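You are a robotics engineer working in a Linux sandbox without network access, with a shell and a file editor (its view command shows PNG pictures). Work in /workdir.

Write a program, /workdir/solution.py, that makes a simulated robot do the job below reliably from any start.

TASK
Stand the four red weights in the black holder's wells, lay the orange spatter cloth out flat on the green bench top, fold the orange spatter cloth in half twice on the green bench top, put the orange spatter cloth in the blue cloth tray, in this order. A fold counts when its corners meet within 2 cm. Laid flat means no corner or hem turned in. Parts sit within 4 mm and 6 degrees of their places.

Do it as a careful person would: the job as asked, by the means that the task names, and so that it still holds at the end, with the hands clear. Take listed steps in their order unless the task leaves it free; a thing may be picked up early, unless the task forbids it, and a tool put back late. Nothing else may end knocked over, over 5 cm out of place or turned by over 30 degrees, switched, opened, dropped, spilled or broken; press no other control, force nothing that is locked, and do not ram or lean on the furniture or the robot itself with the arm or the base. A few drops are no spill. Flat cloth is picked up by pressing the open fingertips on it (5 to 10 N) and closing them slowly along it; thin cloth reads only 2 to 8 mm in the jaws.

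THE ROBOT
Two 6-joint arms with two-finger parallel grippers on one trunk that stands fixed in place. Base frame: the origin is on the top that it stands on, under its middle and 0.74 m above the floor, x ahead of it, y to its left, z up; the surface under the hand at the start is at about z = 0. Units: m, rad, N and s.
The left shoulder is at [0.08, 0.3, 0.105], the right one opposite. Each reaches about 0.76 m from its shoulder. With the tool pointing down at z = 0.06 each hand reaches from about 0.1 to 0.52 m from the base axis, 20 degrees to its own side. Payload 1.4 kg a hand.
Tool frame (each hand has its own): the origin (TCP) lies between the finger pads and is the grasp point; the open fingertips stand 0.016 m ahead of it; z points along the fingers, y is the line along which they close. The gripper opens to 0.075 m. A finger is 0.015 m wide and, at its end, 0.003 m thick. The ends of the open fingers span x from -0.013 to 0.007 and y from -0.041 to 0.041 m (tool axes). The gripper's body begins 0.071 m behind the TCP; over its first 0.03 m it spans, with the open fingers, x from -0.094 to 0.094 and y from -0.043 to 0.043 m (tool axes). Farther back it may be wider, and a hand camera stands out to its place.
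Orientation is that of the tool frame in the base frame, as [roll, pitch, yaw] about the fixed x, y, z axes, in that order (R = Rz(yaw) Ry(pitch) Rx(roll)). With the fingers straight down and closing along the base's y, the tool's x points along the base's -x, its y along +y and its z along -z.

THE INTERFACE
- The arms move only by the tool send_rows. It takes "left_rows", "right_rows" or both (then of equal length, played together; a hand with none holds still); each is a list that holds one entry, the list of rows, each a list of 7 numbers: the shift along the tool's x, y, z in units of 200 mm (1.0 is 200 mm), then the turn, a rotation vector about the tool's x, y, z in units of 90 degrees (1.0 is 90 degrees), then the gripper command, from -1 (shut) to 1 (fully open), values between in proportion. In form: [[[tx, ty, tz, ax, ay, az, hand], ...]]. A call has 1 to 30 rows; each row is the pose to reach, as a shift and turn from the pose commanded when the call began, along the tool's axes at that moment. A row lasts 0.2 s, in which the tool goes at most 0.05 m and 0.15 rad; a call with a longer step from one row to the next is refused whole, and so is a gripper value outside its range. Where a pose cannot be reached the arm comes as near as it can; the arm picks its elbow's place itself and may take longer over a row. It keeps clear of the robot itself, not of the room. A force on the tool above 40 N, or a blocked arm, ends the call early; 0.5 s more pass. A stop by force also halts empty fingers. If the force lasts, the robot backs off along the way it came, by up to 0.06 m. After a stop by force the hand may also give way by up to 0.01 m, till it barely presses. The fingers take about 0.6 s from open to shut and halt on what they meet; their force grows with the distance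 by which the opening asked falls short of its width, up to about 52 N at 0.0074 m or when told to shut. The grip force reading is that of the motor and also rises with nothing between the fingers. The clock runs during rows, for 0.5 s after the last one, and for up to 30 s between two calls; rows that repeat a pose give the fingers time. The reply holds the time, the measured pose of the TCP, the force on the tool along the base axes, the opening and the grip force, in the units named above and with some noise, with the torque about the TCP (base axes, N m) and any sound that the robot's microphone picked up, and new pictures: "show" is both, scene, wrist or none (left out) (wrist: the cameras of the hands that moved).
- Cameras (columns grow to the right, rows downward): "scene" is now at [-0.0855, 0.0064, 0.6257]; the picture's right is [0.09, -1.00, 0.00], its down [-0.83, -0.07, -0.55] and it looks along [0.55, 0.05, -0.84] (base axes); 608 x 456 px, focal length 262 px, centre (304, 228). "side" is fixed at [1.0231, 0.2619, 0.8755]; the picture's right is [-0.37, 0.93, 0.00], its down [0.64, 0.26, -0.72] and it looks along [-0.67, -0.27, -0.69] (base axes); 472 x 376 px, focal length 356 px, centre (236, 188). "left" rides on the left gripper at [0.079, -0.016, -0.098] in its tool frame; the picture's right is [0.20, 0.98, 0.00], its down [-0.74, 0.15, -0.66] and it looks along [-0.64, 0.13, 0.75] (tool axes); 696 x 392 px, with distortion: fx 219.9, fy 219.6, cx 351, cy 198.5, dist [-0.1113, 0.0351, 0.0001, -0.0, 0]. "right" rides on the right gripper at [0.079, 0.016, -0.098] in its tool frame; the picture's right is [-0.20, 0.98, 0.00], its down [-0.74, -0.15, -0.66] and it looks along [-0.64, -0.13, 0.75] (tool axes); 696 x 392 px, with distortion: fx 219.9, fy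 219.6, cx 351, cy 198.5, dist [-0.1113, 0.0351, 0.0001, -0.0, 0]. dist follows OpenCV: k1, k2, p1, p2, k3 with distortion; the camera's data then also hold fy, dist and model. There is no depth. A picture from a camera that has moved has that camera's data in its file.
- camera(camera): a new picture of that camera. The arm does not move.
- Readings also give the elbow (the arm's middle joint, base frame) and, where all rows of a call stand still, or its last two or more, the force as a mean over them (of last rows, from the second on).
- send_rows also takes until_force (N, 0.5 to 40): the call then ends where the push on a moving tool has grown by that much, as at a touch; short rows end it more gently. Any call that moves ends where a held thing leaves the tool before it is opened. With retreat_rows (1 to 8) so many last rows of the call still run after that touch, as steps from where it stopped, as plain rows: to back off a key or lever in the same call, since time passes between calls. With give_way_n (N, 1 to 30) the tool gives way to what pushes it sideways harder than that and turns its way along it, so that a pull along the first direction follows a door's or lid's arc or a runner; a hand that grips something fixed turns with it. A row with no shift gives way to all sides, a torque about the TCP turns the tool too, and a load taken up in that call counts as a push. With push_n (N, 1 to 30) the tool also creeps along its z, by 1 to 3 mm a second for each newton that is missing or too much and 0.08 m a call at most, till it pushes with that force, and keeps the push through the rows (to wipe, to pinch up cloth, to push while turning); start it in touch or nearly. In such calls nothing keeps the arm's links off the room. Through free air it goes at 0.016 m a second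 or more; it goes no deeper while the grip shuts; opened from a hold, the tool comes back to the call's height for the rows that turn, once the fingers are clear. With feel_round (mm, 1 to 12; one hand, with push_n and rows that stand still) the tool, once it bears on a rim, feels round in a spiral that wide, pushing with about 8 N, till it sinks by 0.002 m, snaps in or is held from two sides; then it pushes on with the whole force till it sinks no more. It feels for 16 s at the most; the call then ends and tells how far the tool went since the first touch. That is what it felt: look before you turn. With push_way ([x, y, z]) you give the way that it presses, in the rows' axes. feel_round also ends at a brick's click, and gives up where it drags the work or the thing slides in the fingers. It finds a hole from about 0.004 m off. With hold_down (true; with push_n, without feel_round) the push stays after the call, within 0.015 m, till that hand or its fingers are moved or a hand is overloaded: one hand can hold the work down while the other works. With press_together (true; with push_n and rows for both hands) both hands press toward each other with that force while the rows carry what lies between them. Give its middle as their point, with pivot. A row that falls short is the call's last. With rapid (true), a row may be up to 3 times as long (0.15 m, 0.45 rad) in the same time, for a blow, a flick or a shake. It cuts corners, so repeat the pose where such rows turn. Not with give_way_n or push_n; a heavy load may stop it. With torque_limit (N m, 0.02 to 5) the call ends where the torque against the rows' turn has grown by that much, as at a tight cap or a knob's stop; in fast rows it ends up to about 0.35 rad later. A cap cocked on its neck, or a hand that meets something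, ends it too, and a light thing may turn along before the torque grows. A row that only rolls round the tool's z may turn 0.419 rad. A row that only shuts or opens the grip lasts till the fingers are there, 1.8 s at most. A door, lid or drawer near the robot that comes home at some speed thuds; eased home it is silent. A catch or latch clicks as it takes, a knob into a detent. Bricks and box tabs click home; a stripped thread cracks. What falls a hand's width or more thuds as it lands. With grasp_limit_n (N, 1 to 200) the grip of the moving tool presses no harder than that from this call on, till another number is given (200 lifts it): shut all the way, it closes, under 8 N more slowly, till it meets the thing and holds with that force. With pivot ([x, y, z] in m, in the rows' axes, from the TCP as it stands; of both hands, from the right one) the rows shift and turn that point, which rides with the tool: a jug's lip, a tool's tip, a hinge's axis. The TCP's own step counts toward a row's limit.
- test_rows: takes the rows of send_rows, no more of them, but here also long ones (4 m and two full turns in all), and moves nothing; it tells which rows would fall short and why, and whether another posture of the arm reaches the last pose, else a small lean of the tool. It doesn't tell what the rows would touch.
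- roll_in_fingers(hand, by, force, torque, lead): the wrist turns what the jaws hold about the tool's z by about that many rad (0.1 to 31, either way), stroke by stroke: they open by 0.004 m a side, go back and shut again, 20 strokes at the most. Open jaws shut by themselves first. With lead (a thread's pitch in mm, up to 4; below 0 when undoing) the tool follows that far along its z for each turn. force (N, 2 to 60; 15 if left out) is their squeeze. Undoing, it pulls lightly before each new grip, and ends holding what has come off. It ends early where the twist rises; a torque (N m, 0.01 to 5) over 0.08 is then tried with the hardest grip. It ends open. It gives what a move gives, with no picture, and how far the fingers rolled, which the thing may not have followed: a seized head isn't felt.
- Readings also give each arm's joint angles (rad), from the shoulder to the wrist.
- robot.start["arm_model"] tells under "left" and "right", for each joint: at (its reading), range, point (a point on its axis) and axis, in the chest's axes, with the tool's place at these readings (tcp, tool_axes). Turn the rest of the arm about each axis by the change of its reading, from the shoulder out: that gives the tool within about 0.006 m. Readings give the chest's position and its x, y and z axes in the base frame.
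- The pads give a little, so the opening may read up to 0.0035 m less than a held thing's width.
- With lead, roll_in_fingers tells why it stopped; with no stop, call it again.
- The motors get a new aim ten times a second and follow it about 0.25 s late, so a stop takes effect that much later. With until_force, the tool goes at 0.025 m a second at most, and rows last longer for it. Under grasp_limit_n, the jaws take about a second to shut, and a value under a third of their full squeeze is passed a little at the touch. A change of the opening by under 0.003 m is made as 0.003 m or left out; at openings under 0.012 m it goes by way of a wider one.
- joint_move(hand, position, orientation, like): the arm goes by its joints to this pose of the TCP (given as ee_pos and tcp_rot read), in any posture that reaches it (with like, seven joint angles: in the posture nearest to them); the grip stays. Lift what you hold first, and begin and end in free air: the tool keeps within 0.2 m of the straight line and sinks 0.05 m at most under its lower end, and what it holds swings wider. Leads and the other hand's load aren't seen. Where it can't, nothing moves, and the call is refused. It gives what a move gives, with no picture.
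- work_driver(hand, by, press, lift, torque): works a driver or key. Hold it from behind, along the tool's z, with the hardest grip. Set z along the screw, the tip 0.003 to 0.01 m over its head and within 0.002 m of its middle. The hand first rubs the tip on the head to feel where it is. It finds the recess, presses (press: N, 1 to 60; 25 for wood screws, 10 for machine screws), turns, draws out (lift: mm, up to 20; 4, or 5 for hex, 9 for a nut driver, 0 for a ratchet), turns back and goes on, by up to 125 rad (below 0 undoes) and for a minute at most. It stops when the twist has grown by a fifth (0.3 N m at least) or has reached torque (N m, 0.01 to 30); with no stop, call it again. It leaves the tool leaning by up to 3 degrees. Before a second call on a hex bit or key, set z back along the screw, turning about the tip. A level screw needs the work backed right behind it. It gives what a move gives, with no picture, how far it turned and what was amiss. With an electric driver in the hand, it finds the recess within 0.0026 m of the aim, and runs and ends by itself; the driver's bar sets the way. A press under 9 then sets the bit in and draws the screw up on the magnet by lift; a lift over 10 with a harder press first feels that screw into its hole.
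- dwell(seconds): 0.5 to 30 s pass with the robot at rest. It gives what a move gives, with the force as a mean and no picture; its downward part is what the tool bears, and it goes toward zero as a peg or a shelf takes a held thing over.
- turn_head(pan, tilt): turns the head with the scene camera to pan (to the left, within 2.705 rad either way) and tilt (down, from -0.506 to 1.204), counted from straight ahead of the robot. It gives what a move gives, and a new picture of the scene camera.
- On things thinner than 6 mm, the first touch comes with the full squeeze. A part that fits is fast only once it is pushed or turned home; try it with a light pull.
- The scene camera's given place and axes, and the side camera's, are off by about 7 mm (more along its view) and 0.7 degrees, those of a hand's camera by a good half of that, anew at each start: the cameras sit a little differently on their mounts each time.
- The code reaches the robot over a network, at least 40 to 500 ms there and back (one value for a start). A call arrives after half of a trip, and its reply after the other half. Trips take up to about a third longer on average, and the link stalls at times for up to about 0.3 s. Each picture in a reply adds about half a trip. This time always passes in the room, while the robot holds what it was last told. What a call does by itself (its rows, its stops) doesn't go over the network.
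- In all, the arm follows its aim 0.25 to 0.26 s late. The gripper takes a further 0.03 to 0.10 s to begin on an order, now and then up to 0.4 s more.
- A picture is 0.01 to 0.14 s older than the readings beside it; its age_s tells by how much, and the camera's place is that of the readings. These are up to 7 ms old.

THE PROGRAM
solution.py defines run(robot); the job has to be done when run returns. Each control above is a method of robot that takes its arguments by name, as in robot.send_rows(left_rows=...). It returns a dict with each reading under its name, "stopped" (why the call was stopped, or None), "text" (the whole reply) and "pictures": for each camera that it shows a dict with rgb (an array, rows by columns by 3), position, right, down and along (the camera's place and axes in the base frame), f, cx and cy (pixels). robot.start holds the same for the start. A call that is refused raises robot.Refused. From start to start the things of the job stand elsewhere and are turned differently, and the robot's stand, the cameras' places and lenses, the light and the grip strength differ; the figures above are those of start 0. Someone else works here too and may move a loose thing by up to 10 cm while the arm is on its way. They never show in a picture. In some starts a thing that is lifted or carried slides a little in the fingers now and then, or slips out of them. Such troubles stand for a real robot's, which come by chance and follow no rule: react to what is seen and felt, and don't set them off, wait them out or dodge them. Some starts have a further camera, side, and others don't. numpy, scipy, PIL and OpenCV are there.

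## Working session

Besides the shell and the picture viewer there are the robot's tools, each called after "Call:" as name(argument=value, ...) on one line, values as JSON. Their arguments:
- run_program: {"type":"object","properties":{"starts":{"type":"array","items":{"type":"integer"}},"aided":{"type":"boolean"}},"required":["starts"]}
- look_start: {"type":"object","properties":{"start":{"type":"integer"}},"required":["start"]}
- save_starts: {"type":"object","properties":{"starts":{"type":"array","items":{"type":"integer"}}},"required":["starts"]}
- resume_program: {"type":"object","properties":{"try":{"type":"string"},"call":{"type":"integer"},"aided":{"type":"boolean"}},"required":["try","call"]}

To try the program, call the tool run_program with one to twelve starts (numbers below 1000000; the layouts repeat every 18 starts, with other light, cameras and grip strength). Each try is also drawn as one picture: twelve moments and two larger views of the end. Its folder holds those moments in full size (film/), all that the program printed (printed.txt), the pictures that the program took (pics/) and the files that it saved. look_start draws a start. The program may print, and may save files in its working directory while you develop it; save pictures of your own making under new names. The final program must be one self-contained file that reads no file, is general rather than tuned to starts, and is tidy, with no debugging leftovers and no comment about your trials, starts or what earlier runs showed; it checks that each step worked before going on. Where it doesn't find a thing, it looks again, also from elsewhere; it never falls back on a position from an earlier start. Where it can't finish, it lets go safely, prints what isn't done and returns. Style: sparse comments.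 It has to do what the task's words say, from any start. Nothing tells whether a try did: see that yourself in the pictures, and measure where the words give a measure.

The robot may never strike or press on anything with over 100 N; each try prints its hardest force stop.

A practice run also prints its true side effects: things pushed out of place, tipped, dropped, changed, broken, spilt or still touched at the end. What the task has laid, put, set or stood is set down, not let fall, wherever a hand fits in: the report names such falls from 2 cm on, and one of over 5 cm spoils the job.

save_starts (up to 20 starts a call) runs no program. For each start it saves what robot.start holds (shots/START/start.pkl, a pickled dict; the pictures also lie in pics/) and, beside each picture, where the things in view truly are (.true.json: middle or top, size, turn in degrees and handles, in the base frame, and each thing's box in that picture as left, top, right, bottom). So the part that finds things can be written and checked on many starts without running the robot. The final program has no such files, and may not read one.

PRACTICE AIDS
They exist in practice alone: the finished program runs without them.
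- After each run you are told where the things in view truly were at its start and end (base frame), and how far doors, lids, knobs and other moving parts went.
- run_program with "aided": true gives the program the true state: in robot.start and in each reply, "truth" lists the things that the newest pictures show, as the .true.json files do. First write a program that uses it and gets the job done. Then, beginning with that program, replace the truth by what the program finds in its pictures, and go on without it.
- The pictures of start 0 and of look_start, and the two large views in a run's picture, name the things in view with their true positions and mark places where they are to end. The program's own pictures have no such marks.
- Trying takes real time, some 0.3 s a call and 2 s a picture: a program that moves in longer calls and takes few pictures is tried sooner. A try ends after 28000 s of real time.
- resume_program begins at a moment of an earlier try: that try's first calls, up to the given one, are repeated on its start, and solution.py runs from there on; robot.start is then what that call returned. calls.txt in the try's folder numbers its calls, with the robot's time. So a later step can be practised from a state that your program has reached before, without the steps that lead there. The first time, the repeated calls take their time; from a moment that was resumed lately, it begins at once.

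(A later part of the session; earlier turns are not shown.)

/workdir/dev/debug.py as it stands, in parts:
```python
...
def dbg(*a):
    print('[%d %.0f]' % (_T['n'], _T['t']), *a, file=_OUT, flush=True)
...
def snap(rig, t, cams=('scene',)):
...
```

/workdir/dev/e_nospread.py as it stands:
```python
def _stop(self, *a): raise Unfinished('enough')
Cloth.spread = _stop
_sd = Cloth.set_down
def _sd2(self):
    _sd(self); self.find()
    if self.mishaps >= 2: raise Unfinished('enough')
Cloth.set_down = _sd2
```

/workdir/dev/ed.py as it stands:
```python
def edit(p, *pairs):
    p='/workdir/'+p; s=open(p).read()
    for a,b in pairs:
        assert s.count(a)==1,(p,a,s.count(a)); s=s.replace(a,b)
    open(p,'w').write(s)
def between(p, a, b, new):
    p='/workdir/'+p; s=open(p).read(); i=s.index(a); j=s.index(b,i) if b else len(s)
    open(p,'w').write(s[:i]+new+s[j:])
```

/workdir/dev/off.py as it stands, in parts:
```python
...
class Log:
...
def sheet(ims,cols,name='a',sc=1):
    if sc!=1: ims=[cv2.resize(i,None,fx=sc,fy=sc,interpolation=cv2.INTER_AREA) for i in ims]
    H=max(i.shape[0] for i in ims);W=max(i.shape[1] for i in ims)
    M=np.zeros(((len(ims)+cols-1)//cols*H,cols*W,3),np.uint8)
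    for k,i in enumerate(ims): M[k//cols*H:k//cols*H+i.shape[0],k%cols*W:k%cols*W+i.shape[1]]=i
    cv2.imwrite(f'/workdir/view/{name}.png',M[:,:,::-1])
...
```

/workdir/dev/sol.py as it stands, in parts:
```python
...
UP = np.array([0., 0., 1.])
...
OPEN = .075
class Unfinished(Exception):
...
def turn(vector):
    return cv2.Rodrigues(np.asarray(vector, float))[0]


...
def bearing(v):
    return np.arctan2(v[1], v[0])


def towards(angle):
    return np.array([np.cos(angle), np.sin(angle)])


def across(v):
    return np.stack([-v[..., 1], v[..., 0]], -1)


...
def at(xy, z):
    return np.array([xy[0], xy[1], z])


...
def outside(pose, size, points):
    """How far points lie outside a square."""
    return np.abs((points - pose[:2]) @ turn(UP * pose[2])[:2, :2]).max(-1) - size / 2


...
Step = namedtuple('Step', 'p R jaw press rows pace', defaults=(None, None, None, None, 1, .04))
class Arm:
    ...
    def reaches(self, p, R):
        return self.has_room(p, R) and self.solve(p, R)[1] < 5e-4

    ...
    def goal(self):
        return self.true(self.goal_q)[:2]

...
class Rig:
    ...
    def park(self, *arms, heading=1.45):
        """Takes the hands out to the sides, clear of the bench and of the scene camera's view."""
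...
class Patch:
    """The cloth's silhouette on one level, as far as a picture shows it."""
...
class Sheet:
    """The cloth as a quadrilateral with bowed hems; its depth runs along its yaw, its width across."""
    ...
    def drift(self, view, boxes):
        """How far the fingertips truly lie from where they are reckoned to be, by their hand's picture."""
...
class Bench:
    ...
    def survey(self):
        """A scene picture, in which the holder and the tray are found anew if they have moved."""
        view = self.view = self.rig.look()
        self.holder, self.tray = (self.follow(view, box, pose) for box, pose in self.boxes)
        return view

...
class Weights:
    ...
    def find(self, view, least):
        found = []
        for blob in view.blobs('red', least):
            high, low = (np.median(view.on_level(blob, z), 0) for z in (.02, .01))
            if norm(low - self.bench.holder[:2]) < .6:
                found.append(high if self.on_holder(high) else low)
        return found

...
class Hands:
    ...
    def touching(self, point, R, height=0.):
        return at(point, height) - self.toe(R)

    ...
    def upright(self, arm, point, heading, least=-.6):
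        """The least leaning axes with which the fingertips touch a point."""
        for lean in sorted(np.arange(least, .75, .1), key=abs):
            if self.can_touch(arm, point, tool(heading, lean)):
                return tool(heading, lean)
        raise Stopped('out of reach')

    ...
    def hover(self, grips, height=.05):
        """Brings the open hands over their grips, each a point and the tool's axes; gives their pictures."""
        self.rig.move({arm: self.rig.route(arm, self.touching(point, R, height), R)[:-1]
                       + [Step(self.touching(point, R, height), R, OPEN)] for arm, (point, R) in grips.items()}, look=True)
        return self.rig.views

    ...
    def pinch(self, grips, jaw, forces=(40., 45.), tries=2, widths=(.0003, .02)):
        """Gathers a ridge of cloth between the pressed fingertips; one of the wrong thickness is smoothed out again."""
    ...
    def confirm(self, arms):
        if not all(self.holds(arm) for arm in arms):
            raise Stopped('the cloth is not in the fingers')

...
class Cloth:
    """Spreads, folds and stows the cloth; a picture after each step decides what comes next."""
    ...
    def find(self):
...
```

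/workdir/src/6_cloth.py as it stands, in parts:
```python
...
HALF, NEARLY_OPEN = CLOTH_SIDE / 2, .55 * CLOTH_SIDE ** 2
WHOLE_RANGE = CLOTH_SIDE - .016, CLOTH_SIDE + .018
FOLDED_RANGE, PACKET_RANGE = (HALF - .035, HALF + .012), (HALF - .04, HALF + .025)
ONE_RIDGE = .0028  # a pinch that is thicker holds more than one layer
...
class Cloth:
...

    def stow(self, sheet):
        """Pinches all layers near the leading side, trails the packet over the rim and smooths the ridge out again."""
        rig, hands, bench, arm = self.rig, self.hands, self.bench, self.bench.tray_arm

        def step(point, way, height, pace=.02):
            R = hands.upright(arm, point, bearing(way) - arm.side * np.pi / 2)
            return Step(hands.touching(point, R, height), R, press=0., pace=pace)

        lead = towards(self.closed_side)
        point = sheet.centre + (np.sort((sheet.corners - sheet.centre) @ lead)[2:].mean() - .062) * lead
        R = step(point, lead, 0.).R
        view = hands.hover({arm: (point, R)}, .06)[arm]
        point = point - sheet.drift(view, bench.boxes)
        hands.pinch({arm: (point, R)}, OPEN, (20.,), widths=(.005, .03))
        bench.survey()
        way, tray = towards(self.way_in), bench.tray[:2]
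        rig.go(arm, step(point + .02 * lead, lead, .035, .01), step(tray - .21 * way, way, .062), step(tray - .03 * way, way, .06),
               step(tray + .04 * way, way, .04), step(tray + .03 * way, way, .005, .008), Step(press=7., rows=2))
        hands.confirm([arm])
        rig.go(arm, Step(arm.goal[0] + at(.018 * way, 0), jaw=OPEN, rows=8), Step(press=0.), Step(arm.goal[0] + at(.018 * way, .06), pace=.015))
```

```bash
cd /workdir; cat > dev/e_stow.py <<'EOF'
FOLDED_RANGE = (.17, .23)
def _stow(self, sheet):
    rig, hands, bench, arm = self.rig, self.hands, self.bench, self.bench.tray_arm
    def step(point, way, height, tilt=0., pace=.02):
        R = hands.upright(arm, point, bearing(way) - arm.side * np.pi / 2)
        for t in np.linspace(tilt, 0, 6):
            Q = turn(at(-across(way), 0) * t) @ R
            if arm.reaches(hands.touching(point, Q, height), Q): break
        dbg('   tilt', t, Q[:, 2], way)
        return Step(hands.touching(point, Q, height), Q, press=0., pace=pace)
    def go(t, *s):
        rig.go(arm, *s); snap(rig, t, ('scene', 'side', 'left')); dbg('   width', arm.width)
    lead = towards(self.closed_side)
    point = sheet.centre + (np.sort((sheet.corners - sheet.centre) @ lead)[2:].mean() - INSET) * lead
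    R = step(point, lead, 0.).R
    view = hands.hover({arm: (point, R)}, .06)[arm]
    point = point - sheet.drift(view, bench.boxes)
    hands.pinch({arm: (point, R)}, JAW, (FORCE,), widths=(.003, .03))
    way, tray = towards(self.way_in), bench.tray[:2]
    go('rim', step(point + .02 * lead, lead, .035, TILT / 2, .01), step(tray - .21 * way, way, .055, TILT), step(tray - .09 * way, way, .05, TILT))
    go('low', step(tray - .03 * way, way, .03, TILT), step(tray + .02 * way, way, .014, TILT, .012))
    go('down', step(tray + .03 * way, way, .006, 0., .006), Step(press=7., rows=2))
    go('open', Step(arm.goal[0] + at(PULL * way, 0), jaw=OUT, rows=10))
    go('off', Step(press=0.), Step(arm.goal[0] + .06 * UP, pace=.015))
    rig.park(arm); self.find(); snap(rig, 'end', ('side',)); raise Unfinished('enough')
Cloth.stow = _stow
INSET, JAW, FORCE, TILT, PULL, OUT = .052, OPEN, 20., .6, .034, OPEN
_ci = Cloth.__init__
def _ci2(self, *a): _ci(self, *a); self.closed_side = 1.3
Cloth.__init__ = _ci2
EOF
cd dev; python3 resume.py 046_start140 164 dev/trace.py dev/e_all.py dev/e_nospread.py dev/e_stow.py; cat resume.py | head -40; cat t_zoom.py; cat t_seq.py; cat trace.py
```

```text
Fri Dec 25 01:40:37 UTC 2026
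"""usage: resume.py TRY CALL files...   builds solution.py with the state after that call embedded"""
import sys, pickle, base64, zlib, subprocess, numpy as np
d, n = '/workdir/runs/' + sys.argv[1], int(sys.argv[2])
L = pickle.load(open(d + '/log.pkl', 'rb'))
e = [e for e in L['log'] if e['n'] == n][0]
def plain(x):
    if isinstance(x, dict): return {k: plain(v) for k, v in x.items() if k not in ('rgb', 'text')}
    if isinstance(x, (list, tuple)): return [plain(v) for v in x]
    if isinstance(x, np.ndarray): return x.tolist()
    if isinstance(x, np.generic): return x.item()
    return x
# the aim is updated after the call returns: take the state logged at the beginning of the next call if there is one
nxt = [x for x in L['log'] if x['n'] == n + 1]
arms = e.get('after') or (nxt[0]['arms'] if nxt and nxt[0]['name'] == 'camera' else e['arms'])
assert e['name'] == 'camera' or 'after' in e or (nxt and nxt[0]['name'] == 'camera'), 'resume at a camera call'
st = plain(dict(start=L['start'], arms=arms, scene_error=e['scene_error'], holder=L['holder'], tray=L['tray'], n=n, extra=e.get('extra', {})))
open('/workdir/dev/_state.py', 'w').write('\n_STATE = ' + repr(st) + '''
_START = _STATE['start']
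def resumed(robot):
    class R: start = _START
    rig = Rig(R); rig.robot = robot
    for a in rig.arms:
        for k, v in _STATE['arms'][a.name].items():
            setattr(a, k, tuple(np.array(x) for x in v) if k == 'aim' else np.array(v) if isinstance(v, list) else v)
    rig.scene_error = np.array(_STATE['scene_error']); _T['n'] = _STATE['n']
    b = Bench(rig); b.holder, b.tray = np.array(_STATE['holder']), np.array(_STATE['tray'])
    b.holder_arm, b.tray_arm = sorted(rig.arms, key=lambda arm: norm(arm.base - b.holder[:2]))
    b.view = rig.look(); b.edge = _STATE['extra'].get('edge') or b.far_edge(b.view)
    for a in rig.arms: a.obstacles = b.obstacles
    return rig, b
''')
subprocess.run(['/workdir/dev/build.sh', 'dev/_state.py'] + sys.argv[3:])
"""pictures cropped round the cloth: t_zoom.py DIR:lo:hi[:tags[:cams]] ... ; env HALF, COLS"""
from off import *
half=float(os.environ.get('HALF',.19)); S=int(os.environ.get('S',330)); ims=[]
for a in sys.argv[1:]:
    a=a.split(':'); L=Log('/workdir/runs/'+a[0]); pre=a[3] if len(a)>3 else ''; cams=a[4].split(',') if len(a)>4 else ('scene',)
    for cam in cams:
      for i,e in enumerate(L.log):
        if not int(a[1])<=e['n']<=int(a[2]) or pre and not any(p in e.get('tag','') for p in pre.split(',')): continue
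        if cam not in e['reply'].get('pictures',{}): continue
        v=L.view(i,cam); T=[t for t in e['reply'].get('truth',[]) if 'spatter' in t['name']]
        if not T: continue
        c=np.array(T[0]['centre']); u=v.project(c); r=half*v.focal[0]/((c-v.place)@v.axes[2]); k=S/2/r
        M=np.array([[k,0,S/2-k*u[0]],[0,k,S/2-k*u[1]]]); im=cv2.warpAffine(v.rgb,M,(S,S),flags=cv2.INTER_CUBIC)
        im=np.clip(im*(120/max(np.median(im[...,1]),60)),0,255).astype(np.uint8)
        P=v.project(np.array(T[0]['own_corners']))*k+M[:,2]
        if cam in('left','right'): im=im[::-1,::-1].copy(); P=S-1-P
        for j,p in enumerate(P):
            if np.abs(p).max()<3000: cv2.circle(im,tuple(p.astype(int)),1,(255,255,255),-1)
        ims.append(label(im,'%s %s'%(a[0].split('start')[1],e.get('tag',e['n']))))
sheet(ims[:24],int(os.environ.get('COLS',5)))
"""scene pictures in order: t_seq.py DIR:lo:hi[:tagprefix] ..."""
from off import *
def seq(d,lo,hi,pre='',box=(124,50,484,380),k=.72,cams=('scene',)):
    L=Log('/workdir/runs/'+d); row=[]
    for i,e in enumerate(L.log):
        if not lo<=e['n']<=hi or pre and not any(p in e.get('tag','') for p in pre.split(',')): continue
        for cam in cams:
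            if cam not in e['reply'].get('pictures',{}): continue
            v=L.view(i,cam); T=[t for t in e['reply'].get('truth',[]) if 'spatter' in t['name']]
            im=v.rgb.copy(); im=np.clip(im*(120/max(np.median(im[...,1]),60)),0,255).astype(np.uint8)
            P=v.project(np.array(T[0]['own_corners'])) if T else np.zeros((0,2)); b=box
            if cam in('left','right'): im=im[::-1,::-1].copy(); P=np.array(im.shape[1::-1])-1-P; b=(170,60,530,390)
            im=cv2.resize(im[b[1]:b[3],b[0]:b[2]],None,fx=k,fy=k,interpolation=cv2.INTER_AREA)
            for j,p in enumerate(P):
                if np.abs(p).max()<3000:
                    q=((p-b[:2]+.5)*k).astype(int); cv2.circle(im,tuple(q),1,(255,255,255),-1); cv2.putText(im,str(j),tuple(q+[3,-3]),0,.4,(255,255,255),1)
            row.append(label(im,'%s %s'%(d.split('start')[1],e.get('tag',e['n']))))
    return row
if __name__=='__main__':
    ims=[]
    for a in sys.argv[1:]:
        a=a.split(':'); ims+=seq(a[0],int(a[1]),int(a[2]),*a[3:4],cams=a[4].split(',') if len(a)>4 else ('scene',))
    print(len(ims)); sheet(ims[:28],7)
def trace(cls, *names):
    def fmt(x):
        if isinstance(x, View): return 'view'
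        if isinstance(x, Arm): return x.name
        if isinstance(x, (list, tuple)): return '[' + ' '.join(fmt(y) for y in x[:6]) + ']'
        if isinstance(x, np.ndarray): return str(x) if x.size <= 12 else 'arr%s' % (x.shape,)
        if isinstance(x, float): return '%.4g' % x
        return '.' if isinstance(x, (Sheet, Patch, dict)) else str(x)[:60]
    for name in names:
        def make(f, name):
            def g(self, *a, **k):
                dbg('>', name, fmt(a), k or '')
                r = f(self, *a, **k)
                if r is not None: dbg('<', name, fmt(r))
                return r
            return g
        setattr(cls, name, make(getattr(cls, name), name))
_f = fit_outlines
def fit_outlines(*a, **k):
    x, c = _f(*a, **k); dbg('  fit', x, c); return x, c
_rec = Rig.rise
def _recover(self, *a, **k):
    import sys; dbg('RECOVER', sys.exc_info()[1]); return _rec(self, *a, **k)
Rig.rise = _recover
```

Call:
resume_program(try="046_start140", call=164, aided=true)

```text
start 140: the program ran to its end; ended at 460 s after 33 calls; force stops 0; side effects: none; picture: runs/049_start140/film.png
truly, at the start (base frame, m): red cloth weight middle [0.466, -0.497, 0.023], turned 104.0 degrees; red cloth weight middle [0.528, -0.299, 0.023], turned -54.0 degrees; red cloth weight middle [0.432, -0.321, 0.023], turned -13.0 degrees; red cloth weight middle [0.485, -0.419, 0.023], turned -151.0 degrees; orange spatter cloth middle [0.367, -0.03, 0.025], its own corners [[0.417, -0.158, 0.001], [0.452, -0.02, 0.001], [0.21, 0.03, 0.003], [0.397, -0.139, 0.027]], 17% lying open; green bench top top [0.235, -0.05, 0.0], turned 90.0 degrees; cloth tray top [0.33, 0.337, 0.004], turned 67.0 degrees; blue cloth tray middle [0.33, 0.337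, 0.015], turned 67.0 degrees
truly, at the end (base frame, m): red cloth weight middle [0.346, -0.447, 0.028], turned 103.0 degrees; red cloth weight middle [0.346, -0.374, 0.028], turned -68.0 degrees; red cloth weight middle [0.272, -0.446, 0.028], turned -44.0 degrees; red cloth weight middle [0.272, -0.373, 0.028], turned -155.0 degrees; orange spatter cloth middle [0.32, 0.315, 0.01], its own corners [[0.192, 0.26, 0.007], [0.194, 0.263, 0.005], [0.195, 0.276, 0.018], [0.197, 0.258, 0.009]], 24% lying open; green bench top top [0.235, -0.05, 0.0], turned 90.0 degrees; cloth tray top [0.33, 0.337, 0.004], turned 67.0 degrees; blue cloth tray middle [0.33, 0.337, 0.015], turned 67.0 degrees
rn g(self, *a, **k)
                             ~^^^^^^^^^^^^^^^
  File "solution.py", line 1384, in advance
    self.stow(sheet)
    ~~~~~~~~~^^^^^^^
  File "solution.py", line 1950, in _stow
    rig.park(arm); self.find(); snap(rig, 'end', ('side',)); raise Unfinished('enough')
                                                             ^^^^^^^^^^^^^^^^^^^^^^^^^^
<run_path>.Unfinished: enough
```

```bash
cd /workdir/dev; tail -32 ../runs/049_start140/dbg.txt; HALF=.17 COLS=6 S=300 python3 t_zoom.py 049_start140:160:300:rim,low,down,open,off,end,find:scene,side,left
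```

```text
[185 448]    true down [[0.201, 0.276, 0.007], [0.204, 0.28, 0.005], [0.205, 0.293, 0.018], [0.207, 0.274, 0.009]] 0.2
[185 448]    width 0.0062
[189 451]    true open [[0.191, 0.259, 0.007], [0.194, 0.263, 0.005], [0.195, 0.276, 0.018], [0.197, 0.257, 0.009]] 0.23
[189 451]    width 0.0747
[193 454]    true off [[0.192, 0.26, 0.007], [0.194, 0.263, 0.005], [0.195, 0.276, 0.018], [0.197, 0.258, 0.009]] 0.24
[193 454]    width 0.0747
[196 460]   fit [ 0.3097 -0.4117  0.0024] [80]
[196 460]   fit [ 0.331   0.3363 -0.4085] [69]
[196 460]    TRUE [[0.192, 0.26, 0.007], [0.194, 0.263, 0.005], [0.195, 0.276, 0.018], [0.197, 0.258, 0.009]] 0.24 gaps [ 4  6  7 18 20 20]
[197 460]    true end [[0.192, 0.26, 0.007], [0.194, 0.263, 0.005], [0.195, 0.276, 0.018], [0.197, 0.258, 0.009]] 0.24
[197 460] Traceback (most recent call last):
  File "solution.py", line 1760, in g
    f(robot)
    ~^^^^^^^
  File "solution.py", line 1917, in _resumed_run
    cloth.put_away(); print('Done.')
    ~~~~~~~~~~~~~~^^
  File "solution.py", line 1348, in put_away
    self.advance(patch, sheet)
    ~~~~~~~~~~~~^^^^^^^^^^^^^^
  File "solution.py", line 1803, in h
    f(self, *a, **k); return g(self, *a, **k)
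                             ~^^^^^^^^^^^^^^^
  File "solution.py", line 1384, in advance
    self.stow(sheet)
    ~~~~~~~~~^^^^^^^
  File "solution.py", line 1950, in _stow
    rig.park(arm); self.find(); snap(rig, 'end', ('side',)); raise Unfinished('enough')
                                                             ^^^^^^^^^^^^^^^^^^^^^^^^^^
<run_path>.Unfinished: enough

[197 460] real 250
```

View /workdir/view/a.png

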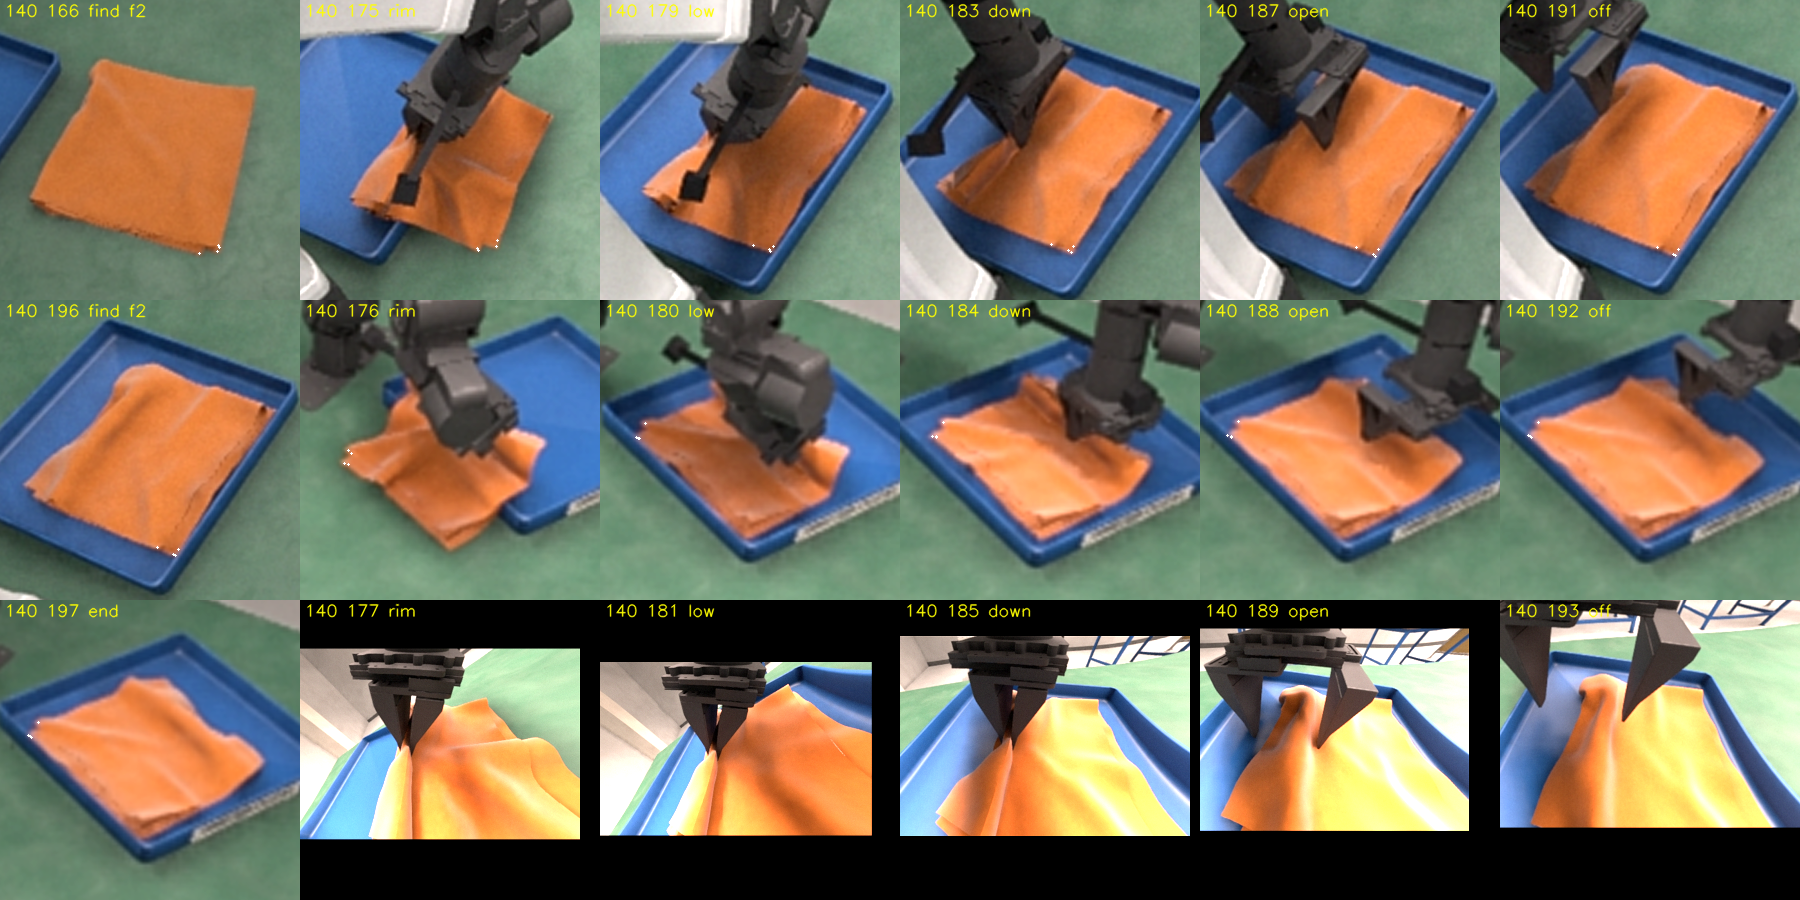

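```bash
cd /workdir/dev; cat ed.py; grep -n "SHEET" ../runs/049_start140/dbg.txt; cat off.py | head -60; sed -n 1,60p sum.py; cat ../src/2_vision.py
```

```text
def edit(p, *pairs):
    p='/workdir/'+p; s=open(p).read()
    for a,b in pairs:
        assert s.count(a)==1,(p,a,s.count(a)); s=s.replace(a,b)
    open(p,'w').write(s)
def between(p, a, b, new):
    p='/workdir/'+p; s=open(p).read(); i=s.index(a); j=s.index(b,i) if b else len(s)
    open(p,'w').write(s[:i]+new+s[j:])
6:[166 0]    SHEET c [0.2897 0.0434] yaw -0.28 d [0.2239 0.2136] w [0.1968 0.2164] flaw 0.0098 area 0.260
from sol import *
import sol,pickle,glob,os,sys
np.set_printoptions(suppress=True,linewidth=200,precision=4)
class Log:
    def __init__(s,d):
        L=pickle.load(open(d+'/log.pkl','rb')); s.start=L['start']; s.log=L['log']
        class R: start=L['start']
        s.holder,s.tray=L.get('holder'),L.get('tray')
        s.rig=Rig(R)
    def pics(s,name):
        return [i for i,e in enumerate(s.log) if name in e['reply'].get('pictures',{})]
    def view(s,i,name,raw=False):
        e=s.log[i]
        if name in('scene','side'):
            v=View(e['reply']['pictures'][name]); return v if raw or name=='side' else v.corrected(e['scene_error'])
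        a=getattr(s.rig,name); a.q=e['arms'][name]['q']
        if not raw:
            for k in('error','lens_place','lens_turn'): setattr(a,k,e['arms'][name][k])
        return View(e['reply']['pictures'][name],a)
    def truth(s,word,i=None):
        T=s.start['truth'] if i is None else s.log[i]['reply'].get('truth',[])
        return [t for t in T if word in t['name']]
def draw(v,outs,sc=1,flip=None):
    im=cv2.resize(v.rgb,None,fx=sc,fy=sc,interpolation=cv2.INTER_CUBIC) if sc!=1 else v.rgb.copy()
    for o in outs:
        for u in v.project(o if isinstance(o,np.ndarray) else o[1]):
            if np.abs(u).max()<5000: cv2.circle(im,tuple(np.round((u+.5)*sc-.5).astype(int)),1,(255,255,0),-1)
    return im[::-1,::-1].copy() if (hasattr(v,'q') if flip is None else flip) else im
def sheet(ims,cols,name='a',sc=1):
    if sc!=1: ims=[cv2.resize(i,None,fx=sc,fy=sc,interpolation=cv2.INTER_AREA) for i in ims]
    H=max(i.shape[0] for i in ims);W=max(i.shape[1] for i in ims)
    M=np.zeros(((len(ims)+cols-1)//cols*H,cols*W,3),np.uint8)
    for k,i in enumerate(ims): M[k//cols*H:k//cols*H+i.shape[0],k%cols*W:k%cols*W+i.shape[1]]=i
    cv2.imwrite(f'/workdir/view/{name}.png',M[:,:,::-1])
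def label(im,t):
    im=np.ascontiguousarray(im); cv2.putText(im,str(t),(4,16),0,.55,(255,255,0),1,cv2.LINE_AA); return im
def tagged(dirs,crop=None,cams=None,tags=None,sc=1,name='a',cols=None):
    rows=[]
    for d in dirs:
        L=Log(d); row=[]
        for i,e in enumerate(L.log):
            if 'tag' not in e or (tags and not any(e['tag'].startswith(t) for t in tags)): continue
            for cam in e['reply'].get('pictures',{}):
                if cams and cam not in cams: continue
                v=L.view(i,cam); im=v.rgb.copy()
                T=[t for t in e['reply'].get('truth',[]) if 'spatter' in t['name']]
                im=np.clip(im*(120/max(np.median(im[...,1]),60)),0,255).astype(np.uint8)
                P=v.project(np.array(T[0]['own_corners'])) if T else []
                if cam in('left','right'): im=im[::-1,::-1].copy(); P=np.array(im.shape[1::-1])-1-P if len(P) else P; box=(180,90,520,392)
                elif cam=='scene': box=(134,60,474,362)
                else:
                    u=v.project(np.array([.36,0,.15])).astype(int); x=np.clip(u[0]-135,0,im.shape[1]-270); y=np.clip(u[1]-120,0,im.shape[0]-240); box=(x,y,x+270,y+240)
                k=340*sc/(box[2]-box[0]); im=cv2.resize(im[box[1]:box[3],box[0]:box[2]],None,fx=k,fy=k,interpolation=cv2.INTER_CUBIC if k>=1 else cv2.INTER_AREA)
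                for j,p in enumerate(P):
                    if np.abs(p).max()<3000:
                        q=((p-box[:2]+.5)*k).astype(int); cv2.circle(im,tuple(q),1,(255,255,255),-1); cv2.putText(im,str(j),tuple(q+[3,-3]),0,.4,(255,255,255),1)
                row.append(label(im,d.split('start')[-1]+' '+e['tag']))
        rows.append(row)
    n=cols or max(map(len,rows))
    sheet([im for r in rows for im in r+[np.zeros((2,2,3),np.uint8)]*(-len(r)%n)],n,name)
"""one line per cloth round"""
import sys,re,glob
for d in sorted(sum((glob.glob('/workdir/runs/'+a) for a in sys.argv[1:]),[]),key=lambda d:int(d.split('start')[-1])):
    out=[];cur=None
    for l in open(d+'/dbg.txt'):
        m=re.match(r'\[(\d+) (\d+)\]\s+(.*)',l)
        if not m: continue
        n,t,s=m.groups()
        if s.startswith('SHEET'):
            f=[float(x) for x in re.findall(r'-?\d*\.\d*',s)]
            cur=['%s/%ss'%(n,t),'d%d/%d w%d/%d f%d a%d'%(*[1000*x for x in f[3:8]],100*f[8])+tr]; out.append(cur)
        elif s.startswith('TRUE'):
            g=re.findall(r'\d+',s.split('gaps')[1]); tr=' (%s %s)'%(g[0],g[1]) if int(g[1])<100 else ''
            if int(g[3])<60: tr=' (%s..%s)'%(g[0],g[-1])
            if int(g[-1])<100: tr=' (max %s)'%g[-1]
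        elif cur is None: continue
        elif s.startswith('> '):
            k=s.split()[1]
            if k in('take_tip','take_far_end','take_apex','lay_out','fold_once','fold_again','fold','stow','draw_back','slide','line_up','turn_strip'): cur.append({'take_tip':'tip','take_far_end':'end','take_apex':'apex','lay_out':'LAY','fold_once':'F1','fold_again':'F2','draw_back':'back'}.get(k,k))
        elif s.startswith('< hem_corners'): cur.append('hem')
        elif s.startswith('< stretch'): cur.append('%.2f'%float(s.split()[2]))
        elif s.startswith('hem'):
            h=[int(x) for x in re.findall(r'\d+',s.split(']')[0])]; cur.append('[%d-%d]'%(min(h),max(h)))
        elif s.startswith('!! Stopped'): cur.append('!'+s[11:75].replace('stopped in row','row').replace('the force on the tool passed its limit at 40 N','FORCE').split('(the r')[0]+'!')
    print('==',d[-11:])
    for o in out: print(' '.join(o))


# ---------------------------------------------------------------- pictures

class View:
    """A picture with its colour classes and its camera's corrected pose."""

    def __init__(self, picture, arm=None):
        self.rgb = picture['rgb']
        self.focal = np.array([picture['f'], picture.get('fy', picture['f'])])
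        self.centre = np.array([picture['cx'], picture['cy']]) - .5
        self.bend = picture.get('dist', (0., 0.))[:2]
        if arm:
            self.q = arm.q
            self.mount(arm)
        else:
            self.place = np.array(picture['position'])
            self.axes = Rotation.from_matrix([picture[k] for k in ('right', 'down', 'along')]).as_matrix()
        self.classify()

    def classify(self):
        """Colours are balanced on the bench's green; at a glancing angle the cloth looks pale."""
        r, g, b = cv2.GaussianBlur(self.rgb.astype(np.float32), (0, 0), .7).transpose(2, 0, 1)
        warm, cold, level = (r - g) / (r + g + 10), (b - g) / (b + g + 10), 90.
        bench = (warm < -.07) & (cold < .03) & (g > 30)
        if bench.sum() > 3000:
            warm, cold, level = warm - np.median(warm[bench]) - .13, cold - np.median(cold[bench]) - .095, np.median(g[bench])
        green, red = (warm < -.08) & (cold < .08), (warm > .35) & (cold > -.17)
        pale = (warm > .08) & (cold < -.4 * warm) & (r > 1.3 * level) & (cv2.dilate(red.astype(np.uint8), np.ones((9, 9))) == 0)
        grey, dim = (np.abs(warm) < .1) & (np.abs(cold) < .17), green & (g < .5 * level)
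        self.masks = {'green': green, 'bench': green & ~dim, 'blue': (warm < -.1) & (cold > .12), 'red': red, 'grey': grey,
                      'orange': (warm > .14) & (cold < -.17) | pale, 'black': grey & (r + g + b < 390) | dim,
                      'ground': (warm < -.04) | (warm < .06) & (g > level)}
        self.contrast = {'blue': g - b, 'red': g - r, 'orange': g - r, 'grey': g - r, 'black': 1.7 * g - r}

    def mount(self, arm, error=None):
        self.hand = p, R = arm.true(self.q, error)[:2]
        self.place, self.axes = p + R @ arm.lens_place, arm.lens_turn @ R.T

    def corrected(self, error):
        view = object.__new__(View)
        view.__dict__.update(self.__dict__)
        view.place, view.axes = self.place + error[3:] @ self.axes, turn(error[:3]) @ self.axes
        return view

    def project(self, points):
        local = (points - self.place) @ self.axes.T
        flat = local[..., :2] / np.maximum(local[..., 2:], 1e-3)
        r2 = (flat ** 2).sum(-1, keepdims=True)
        return flat * (1 + self.bend[0] * r2 + self.bend[1] * r2 ** 2) * self.focal + self.centre

    def rays(self, pixels):
        flat = seen = (pixels - self.centre) / self.focal
        for _ in range(10):
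            r2 = (flat ** 2).sum(-1, keepdims=True)
            flat = seen / (1 + self.bend[0] * r2 + self.bend[1] * r2 ** 2)
        return np.concatenate([flat, np.ones_like(flat[..., :1])], -1) @ self.axes

    def on_level(self, pixels, z=0.):
        rays = self.rays(pixels)
        return (self.place + rays * (z - self.place[2]) / np.minimum(rays[..., 2:], -1e-3))[..., :2]

    def blobs(self, colour, least):
        count, labels, stats, _ = cv2.connectedComponentsWithStats(self.masks[colour].astype(np.uint8))
        return [np.argwhere(labels == k)[:, ::-1] for k in range(1, count) if stats[k, cv2.CC_STAT_AREA] >= least]


class Chart:
    """A picture seen from above, on one level."""

    def __init__(self, view, z=0., cell=.005, low=(-.1, -.85), high=(.8, .85)):
        self.view, self.low, self.cell = view, np.array(low), cell
        x, y = (np.arange(a, b, cell) for a, b in zip(low, high))
        points = np.stack(np.broadcast_arrays(x[None], y[:, None], z), -1)
        self.pixels = np.clip(view.project(points), -9999, 9999).astype(np.float32)

    def __getitem__(self, colour):
        return cv2.remap(self.view.masks[colour].astype(np.float32), self.pixels, None, cv2.INTER_LINEAR)

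    def points(self, cells):
        return self.low + self.cell * np.asarray(cells)

    def cells(self, points):
        return (points - self.low) / self.cell

    def room(self, free, points):
        """How far the points lie inside a mask."""
        mask = np.pad(free[1:-1, 1:-1].astype(np.uint8), 1)
        return self.cell * sample(cv2.distanceTransform(mask, cv2.DIST_L2, 5), self.cells(points))


def sample(image, pixels):
    return map_coordinates(image.astype(np.float32), [pixels[..., 1], pixels[..., 0]], order=1)


Box = namedtuple('Box', 'colour top foot height')
HOLDER = Box('black', np.array([.1435, .1435]), np.array([.1435, .1435]), .017)
TRAY = Box('blue', np.array([.281, .281]), np.array([.274, .274]), .026)
PLATE = Box('grey', np.array([.07, .198]), np.array([.07, .198]), .002)
WELL_PITCH, WELL_FLOOR = .073, .005
DISC_RADIUS, DISC_HEIGHT, KNOB_HEIGHT, KNOB_WIDTH = .02, .012, .043, .021
WEIGHT_PARTS = ((-.006, .0205), (.006, .0205), (.01, .009)), ((.02, .0105), (.04, .0105))  # heights and radii
CLOTH_SIDE = .41
RED_BLEED = .8  # pixels by which red spreads beyond its edges


def wells_of(holder):
    return square(holder, holder[2], WELL_PITCH)


def box_outline(box, pose, eye, level=0.):
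    """Colour, points and anticlockwise tangents of a box's outline as seen from the eye."""
    points, tangents = [], []
    for k in range(4):
        out = towards(pose[2] + k * np.pi / 2)
        beyond = (eye[:2] - pose[:2]) @ out - box.top[k % 2] / 2
        shows_foot = beyond * box.height / (eye[2] - box.height) > (box.top - box.foot)[k % 2] / 2
        size, z = (box.foot, 0.) if shows_foot else (box.top, box.height)
        along = np.linspace(-.42, .42, 20)[:, None] * size[1 - k % 2] * across(out)
        points.append(np.c_[pose[:2] + out * size[k % 2] / 2 + along, np.full(20, z + level)])
        tangents.append(np.tile(at(across(out), 0), (20, 1)))
    return box.colour, np.vstack(points), np.vstack(tangents)


def disc_outline(foot, eye, sunk=False):
    low, high = np.linspace(-1.3, 1.3, 15), np.linspace(1.75, 2.2, 3)
    rim = towards(bearing(eye - foot) + np.r_[low, high, -high]).T
    points = np.c_[DISC_RADIUS * rim, np.r_[np.full(15, sunk * DISC_HEIGHT), np.full(6, DISC_HEIGHT)]]
    return 'red', foot + points, np.c_[across(rim), np.zeros(len(rim))]


def cloth_outline(corners, bows=np.zeros(4), shares=np.linspace(.04, .96, 30)):
    hems = np.roll(corners, -1, 0) - corners
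    bulges = np.sin(np.pi * shares)[:, None] * (bows[:, None] * across(unit(hems)))[:, None]
    points = (corners[:, None] + shares[:, None] * hems[:, None] - bulges).reshape(-1, 2)
    tangents = np.repeat(unit(hems), len(shares), 0)
    return 'orange', np.c_[points, np.full(len(points), .002)], np.c_[tangents, np.zeros(len(points))]


def outline_pixels(view, outline):
    pixels = view.project(outline[1])
    return pixels, across(unit(view.project(outline[1] + 1e-4 * outline[2]) - pixels))


def borders(view, colour):
    return view.masks[colour], ~view.masks['red'] if colour == 'red' else view.masks['ground' if colour == 'orange' else 'bench']


def best_shift(view, outline, reach):
    pixels, normals = outline_pixels(view, outline)
    steps = np.arange(-reach, reach + 1, 2)
    shifts = np.array(list(itertools.product(steps, steps)))
    inside, outside = borders(view, outline[0])
    score = sum((sample(inside, pixels + shifts[:, None] - d * normals)
                 * sample(outside, pixels + shifts[:, None] + d * normals)).sum(1) for d in (4, 8))
    return shifts[np.argmax(score - .05 * norm(shifts))]


def find_edges(view, outline, reach, shift=0):
    pixels, normals = outline_pixels(view, outline)
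    pixels = pixels + shift
    steps = np.arange(-reach - 3, reach + 3.01, .5)
    lines = pixels[:, None] + steps[None, :, None] * normals[:, None]
    inside, outside = (sample(mask, lines) > .7 for mask in borders(view, outline[0]))
    profile = sample(view.contrast[outline[0]], lines)
    slope = profile[:, 2:] - profile[:, :-2]
    valid = slope[:, 5:-5] * inside[:, :-12] * outside[:, 12:]
    near = valid.argmax(1)[:, None] + 5 + np.arange(-4, 5)
    weight = np.maximum(np.take_along_axis(slope, near, 1), 0) ** 2 + 1e-9
    offset = (weight * steps[1:-1][near]).sum(1) / weight.sum(1) - RED_BLEED * (outline[0] == 'red')
    limits = np.array(view.rgb.shape[1::-1]) - 1
    seen = ((lines[:, [0, -1]] > 0) & (lines[:, [0, -1]] < limits)).all((1, 2))
    return pixels + offset[:, None] * normals, normals, seen & (valid.max(1) > 2)


def fit_outlines(sights, guess, spread, reaches, search=0):
    """Fits the numbers that sights(x) turns into (view, outline) pairs; also counts each outline's matches."""
    x = guess = np.array(guess, float)
    for reach in reaches:
        found = [find_edges(view, outline, reach, best_shift(view, outline, search) if search else 0)
                 for view, outline in sights(x)]
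        search, soft = 0, max(.4, reach / 3)

        def misses(x):
            return [((view.project(outline[1]) - pixels) * normals).sum(1)[good]
                    for (view, outline), (pixels, normals, good) in zip(sights(x), found)]

        def cost(z):
            miss = np.concatenate(misses(guess + z * spread))
            return np.r_[np.sign(miss) * soft * np.sqrt(np.log1p((miss / (soft * stretch)) ** 2)) * stretch, .6 * z]

        for stretch in (10, 1) if reach > 6 else (1,):
            x = guess + spread * least_squares(cost, (x - guess) / spread, max_nfev=8).x
    return x, [int((np.abs(miss) < max(1.2, .4 * reaches[-1])).sum()) for miss in misses(x)]


def find_box(view, box):
    """Rough pose of a square thing on the bench, or None."""
    chart = Chart(view, box.height / 2)
    inside, green = chart[box.colour], chart['green']
    half, best = box.top[0] / 2, (0, None)
    steps = np.arange(-int(1.6 * half / chart.cell), int(1.6 * half / chart.cell) + 1) * chart.cell
    for yaw in np.arange(-np.pi / 4, np.pi / 4, .07):
        x, y = np.meshgrid(steps, steps)
        out = np.maximum(np.abs(x * np.cos(yaw) + y * np.sin(yaw)), np.abs(y * np.cos(yaw) - x * np.sin(yaw))) - half
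        core, ring = (out < 0) * 1., ((out > .002) & (out < .022)) * 1.
        filled = cv2.filter2D(inside, -1, core / core.sum()) - 2 * cv2.filter2D(green, -1, core / core.sum())
        score = np.maximum(filled, 0) * cv2.filter2D(green, -1, ring / ring.sum())
        if score.max() > best[0]:
            best = score.max(), np.r_[chart.points(np.unravel_index(score.argmax(), score.shape)[::-1]), yaw]
    return best[1] if best[0] > .15 else None


def posture_of(view, xy, ground):
    """The middle of a fallen weight's disc and its axis, by the silhouette that fits best."""
    blob = min(view.blobs('red', 120), key=lambda blob: norm(view.on_level(blob.mean(0), .015) - xy))
    origin, ring = np.round(blob.mean(0)) - 80, towards(np.arange(0, 2 * np.pi, .3)).T
    red, bare = (cv2.getRectSubPix(view.masks[colour].astype(np.uint8), (161, 161), (origin + 80).tolist()) > 0
                 for colour in ('red', 'bench'))

    def silhouette(points):
        hull = cv2.convexHull(np.round(16 * (view.project(points) - origin)).astype(np.int32))
        return cv2.fillConvexPoly(np.zeros(red.shape, np.uint8), hull, 1, shift=4) > 0

    options = []
    for tilt, heading in [(0., 0.), *itertools.product((.4, .9, 1.5, 1.88, 2.35), np.arange(0, 2 * np.pi, .16))]:
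        axes = turn(tilt * at(across(towards(heading)), 0)).T
        parts = [np.vstack([height * axes[2] + radius * ring @ axes[:2] for height, radius in part]) for part in WEIGHT_PARTS]
        z = ground - np.vstack(parts)[:, 2].min()
        centre = at(view.on_level(blob.mean(0), z), z)
        for _ in range(2):
            disc, knob = (silhouette(centre + part) for part in parts)
            disc &= ~(knob & (axes[2] @ (view.place - centre) > 0))
            score = (disc & red).sum() / (disc | red).sum() - .3 * bare[knob].mean()
            shift = blob.mean(0) - origin - np.argwhere(disc).mean(0)[::-1]
            centre = at(view.on_level(view.project(centre) + shift, z), z)
        options.append((score, centre, axes[2]))
    return max(options, key=lambda option: option[0])[1:]


def find_fingertip(view, expected):
    """The pixel of a fingertip in front of a plain coloured ground, or None."""
    x, y = np.round(expected).astype(int) - 26
    patch = cv2.GaussianBlur(view.rgb[y:y + 56, x:x + 52].astype(np.float32), (0, 0), .8)
    chroma = patch - patch.mean(2, keepdims=True)
    contrast = chroma @ unit(np.median(chroma[:30].reshape(-1, 3), 0))
    ground, finger = np.percentile(contrast, 60), np.percentile(contrast[-10:], 8)
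    if ground - finger < 7:
        return None
    mask = cv2.resize(contrast, None, fx=4, fy=4, interpolation=cv2.INTER_CUBIC) < (ground + finger) / 2
    _, labels, stats, _ = cv2.connectedComponentsWithStats(mask.astype(np.uint8))
    rows, columns = np.nonzero(labels == 1 + stats[1:, cv2.CC_STAT_AREA].argmax())
    top = rows.min()
    if top < 12 or top > 175 or not (14 < (rows == top + 16).sum() < 56 and (rows == top + 48).sum() < 95):
        return None
    return np.array([x + (columns[rows < top + 6].mean() - 1.5) / 4, y + (top - 1.5) / 4])
```

```bash
cd /workdir/dev; cat > /tmp/p.py <<'EOF'
from ed import *
between('src/6_cloth.py', '    def stow(self, sheet):', None, '''    def stow(self, sheet):
        """Pinches all layers at the leading side and trails them over the rim; tilted fingers keep that side from rolling under."""
        rig, hands, bench, arm = self.rig, self.hands, self.bench, self.bench.tray_arm

        def step(point, way, height, tilt=0., pace=.02):
            upright = hands.upright(arm, point, bearing(way) - arm.side * np.pi / 2)
            options = [turn(at(across(way), 0) * -less) @ upright for less in np.linspace(tilt, 0, 6)]
            R = next((R for R in options if arm.reaches(hands.touching(point, R, height), R)), upright)
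            return Step(hands.touching(point, R, height), R, press=0., pace=pace)

        lead = towards(self.closed_side)
        point = sheet.centre + (np.sort((sheet.corners - sheet.centre) @ lead)[2:].mean() - .052) * lead
        R = step(point, lead, 0.).R
        view = hands.hover({arm: (point, R)}, .06)[arm]
        point = point - sheet.drift(view, bench.boxes)
        hands.pinch({arm: (point, R)}, OPEN, (20.,), widths=(.004, .03))
        bench.survey()
        way = towards(self.way_in)
        path = (-.21, .055, .6), (-.09, .05, .6), (-.025, .03, .6), (.03, .014, .6, .012), (.042, .006, 0., .006)
        rig.go(arm, step(point + .02 * lead, lead, .035, .3, .01),
               *(step(bench.tray[:2] + ahead * way, way, *rest) for ahead, *rest in path), Step(press=7., rows=2))
        hands.confirm([arm])
        end = arm.goal[0] + at(.034 * way, 0)
        rig.go(arm, Step(end, jaw=OPEN, rows=10), Step(press=0.), Step(end + .06 * UP, pace=.015))
''')
edit('src/6_cloth.py', ("(HALF - .035, HALF + .012), (HALF - .04, HALF + .025)", "(HALF - .035, HALF + .014), (HALF - .04, HALF + .025)"))
EOF
PYTHONPATH=. python3 /tmp/p.py; ./build.sh; cat > /tmp/t.py <<'EOF'
from off import *
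for d,n in (('049_start140',196),('049_start140',166),('048_start140',None),('047_start140',None),('046_start140',None)):
    L=Log('/workdir/runs/'+d)
    i=[i for i,e in enumerate(L.log) if e.get('tag','').startswith('find') and (n is None or e['n']==n)][-1]
    v=L.view(i,'scene'); p=Patch(v); s=Sheet(v,p)
    print(d,s.depths,s.widths,s.flaw,p.area/.41**2,outside(L.log[i]['extra']['tray'],.281,p.rim).max())
EOF
PYTHONPATH=. python3 /tmp/t.py; cat build.sh; python3 t_all.py 2>&1 | tail -30
```

```text
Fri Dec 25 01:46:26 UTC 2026
#!/bin/bash
cd /workdir; cat src/*.py > dev/sol.py
if [ -n "$1" ]; then cat src/*.py dev/debug.py "$@" > solution.py; else cat src/*.py > solution.py; fi
python3 -m py_compile solution.py && date
0 | back l(-155,110)h-0.0..-0.0 l0.0 r(-155,-110)h-0.0..-0.0 l0.0 | F1 | turn l(120,0)h0.2..-1.4 l0.5 r(-130,-0)h1.4..-0.1 l0.4 | room 0.027 | F2 gap 0.118(4, 4) | line l(0,0)h-0.0..-1.6 l0.3 | stow 2s
1 | back l(-155,110)h-0.0..-0.0 l0.0 r(-155,-110)h-0.0..-0.0 l0.0 | F1 | turn r(120,-0)h-0.3..1.3 l0.5 l(-130,0)h-1.5..0.1 l0.4 | room 0.003 | F2 gap 0.118(4, 4) | line l(0,0)h0.1..-1.5 l0.0 | stow 2s
2 | back l(-155,110)h-0.0..-0.0 l0.0 r(-155,-110)h-0.0..-0.0 l0.0 | F1 | turn r(120,-0)h-0.2..1.3 l0.5 l(-130,0)h-1.4..0.1 l0.4 | room 0.027 | F2 gap 0.118(4, 4) | line l(0,0)h0.2..-1.3 l0.0 | stow 2s
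3 | back l(-155,110)h-0.0..-0.0 l0.0 r(-155,-110)h-0.0..-0.0 l0.0 | F1 | turn l(120,0)h0.2..-1.4 l0.3 r(-130,-0)h2.1..0.5 l0.4 | room 0.043 | F2 gap 0.118(4, 4) | line l(0,0)h-0.0..-1.4 l0.1 | stow 2s
4 | back l(-155,110)h-0.0..-0.0 l0.0 r(-155,-110)h-0.0..-0.0 l0.0 | F1 | turn l(120,0)h0.2..-1.4 l0.5 r(-130,-0)h0.9..-0.7 l0.4 | room 0.011 | F2 gap 0.118(4, 4) | line l(0,0)h-0.1..-1.2 l0.3 | stow 2s
5 | back l(-155,110)h-0.0..-0.0 l0.0 r(-155,-110)h-0.0..-0.0 l0.0 | F1 | turn l(120,0)h0.2..-1.4 l0.5 r(-130,-0)h1.4..-0.2 l0.4 | room 0.011 | F2 gap 0.118(4, 4) | line l(0,0)h0.2..-1.7 l0.3 | stow 2s
6 | back l(-130,110)h-0.0..-0.0 l0.2 r(-155,-110)h-0.0..-0.0 l0.0 | F1 | turn r(120,-0)h-0.0..1.5 l0.7 l(-130,0)h-1.1..0.5 l0.4 | room -0.008 | F2 !out of reach | line l(0,0)h0.3..-1.0 l0.0 | stow 2s
7 | back l(-155,110)h-0.0..-0.0 l0.0 r(-155,-110)h-0.0..-0.0 l0.0 | F1 | turn l(120,0)h0.3..-1.3 l0.5 r(-130,-0)h1.0..-0.6 l0.4 | room 0.013 | F2 !out of reach | line l(0,0)h0.1..-1.6 l0.3 | stow 2s
8 | back l(-155,110)h-0.0..-0.0 l0.0 r(-155,-110)h-0.0..-0.0 l0.0 | F1 | turn r(120,-0)h-0.2..1.3 l0.5 l(-130,0)h-1.4..0.1 l0.4 | room 0.013 | F2 gap 0.118(4, 4) | line l(0,0)h0.5..-1.6 l0.0 | stow 2s
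9 | back l(-155,110)h-0.0..-0.0 l0.0 r(-155,-110)h-0.0..-0.0 l0.0 | F1 | turn r(120,-0)h-0.2..1.3 l0.5 l(-130,0)h-1.4..0.1 l0.4 | room 0.027 | F2 gap 0.118(4, 4) | line l(0,0)h0.2..-1.4 l0.0 | stow 2s
10 | back l(-155,110)h-0.0..-0.0 l0.0 r(-155,-110)h-0.0..-0.0 l0.0 | F1 | turn r(120,-0)h-0.2..1.3 l0.5 l(-130,0)h-1.4..0.1 l0.4 | room 0.027 | F2 gap 0.118(4, 4) | line l(0,0)h0.4..-1.4 l0.0 | stow 2s
11 | back l(-155,160)h-0.0..-0.0 l0.0 r(-155,-60)h-0.0..-0.0 l0.0 | F1 | turn l(120,0)h0.1..-1.5 l0.3 r(-110,-0)h0.9..-0.7 l0.4 gap 0.130(1, 2) | room -0.015 | F2 gap 0.118(4, 4) | line l(0,0)h-0.1..-1.6 l0.1 | stow 2s
12 | back l(-155,110)h-0.0..-0.0 l0.0 r(-155,-110)h-0.0..-0.0 l0.0 | F1 | turn l(120,0)h0.2..-1.3 l0.5 r(-110,-0)h1.0..-0.6 l0.4 gap 0.135(1, 2) | room 0.011 | F2 !out of reach | line l(0,0)h-0.1..-1.2 l0.3 | stow 2s
13 | back l(-155,110)h-0.0..-0.0 l0.0 r(-155,-110)h-0.0..-0.0 l0.0 | F1 | turn r(120,-0)h-0.2..1.3 l0.5 l(-130,0)h-1.4..0.1 l0.4 | room 0.027 | F2 gap 0.118(4, 4) | line l(0,0)h0.2..-1.1 l0.0 | stow 2s
14 | back l(-155,110)h-0.0..-0.0 l0.0 r(-155,-110)h-0.0..-0.0 l0.0 | F1 | turn l(120,0)h0.2..-1.4 l0.5 r(-130,-0)h0.8..-0.7 l0.4 | room 0.009 | F2 gap 0.118(4, 4) | line l(0,0)h0.2..-1.8 l0.3 | stow 2s
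15 | back l(-155,110)h-0.0..-0.0 l0.0 r(-155,-110)h-0.0..-0.0 l0.0 | F1 | turn r(120,-0)h-0.2..1.3 l0.5 l(-130,0)h-1.4..0.1 l0.4 | room 0.027 | F2 gap 0.118(4, 4) | line l(0,0)h0.3..-1.5 l0.0 | stow 2s
16 | back l(-155,110)h-0.0..-0.0 l0.0 r(-155,-110)h-0.0..-0.0 l0.0 | F1 | turn r(120,-0)h-0.2..1.3 l0.5 l(-130,0)h-1.4..0.1 l0.4 | room 0.027 | F2 gap 0.118(4, 4) | line l(0,0)h0.2..-1.3 l0.0 | stow 2s
17 | back l(-155,110)h-0.0..-0.0 l0.0 r(-155,-110)h-0.0..-0.0 l0.0 | F1 | turn r(120,-0)h-0.3..1.3 l0.5 l(-130,0)h-1.5..0.1 l0.4 | room -0.005 | F2 gap 0.118(4, 4) | line l(0,0)h0.4..-1.7 l0.0 | stow 2sTraceback (most recent call last):
  File "/tmp/t.py", line 1, in <module>
    from off import *
  File "/workdir/dev/off.py", line 1, in <module>
    from sol import *
  File "/workdir/dev/sol.py", line 6, in <module>
    import cv2
ModuleNotFoundError: No module named 'cv2'
```

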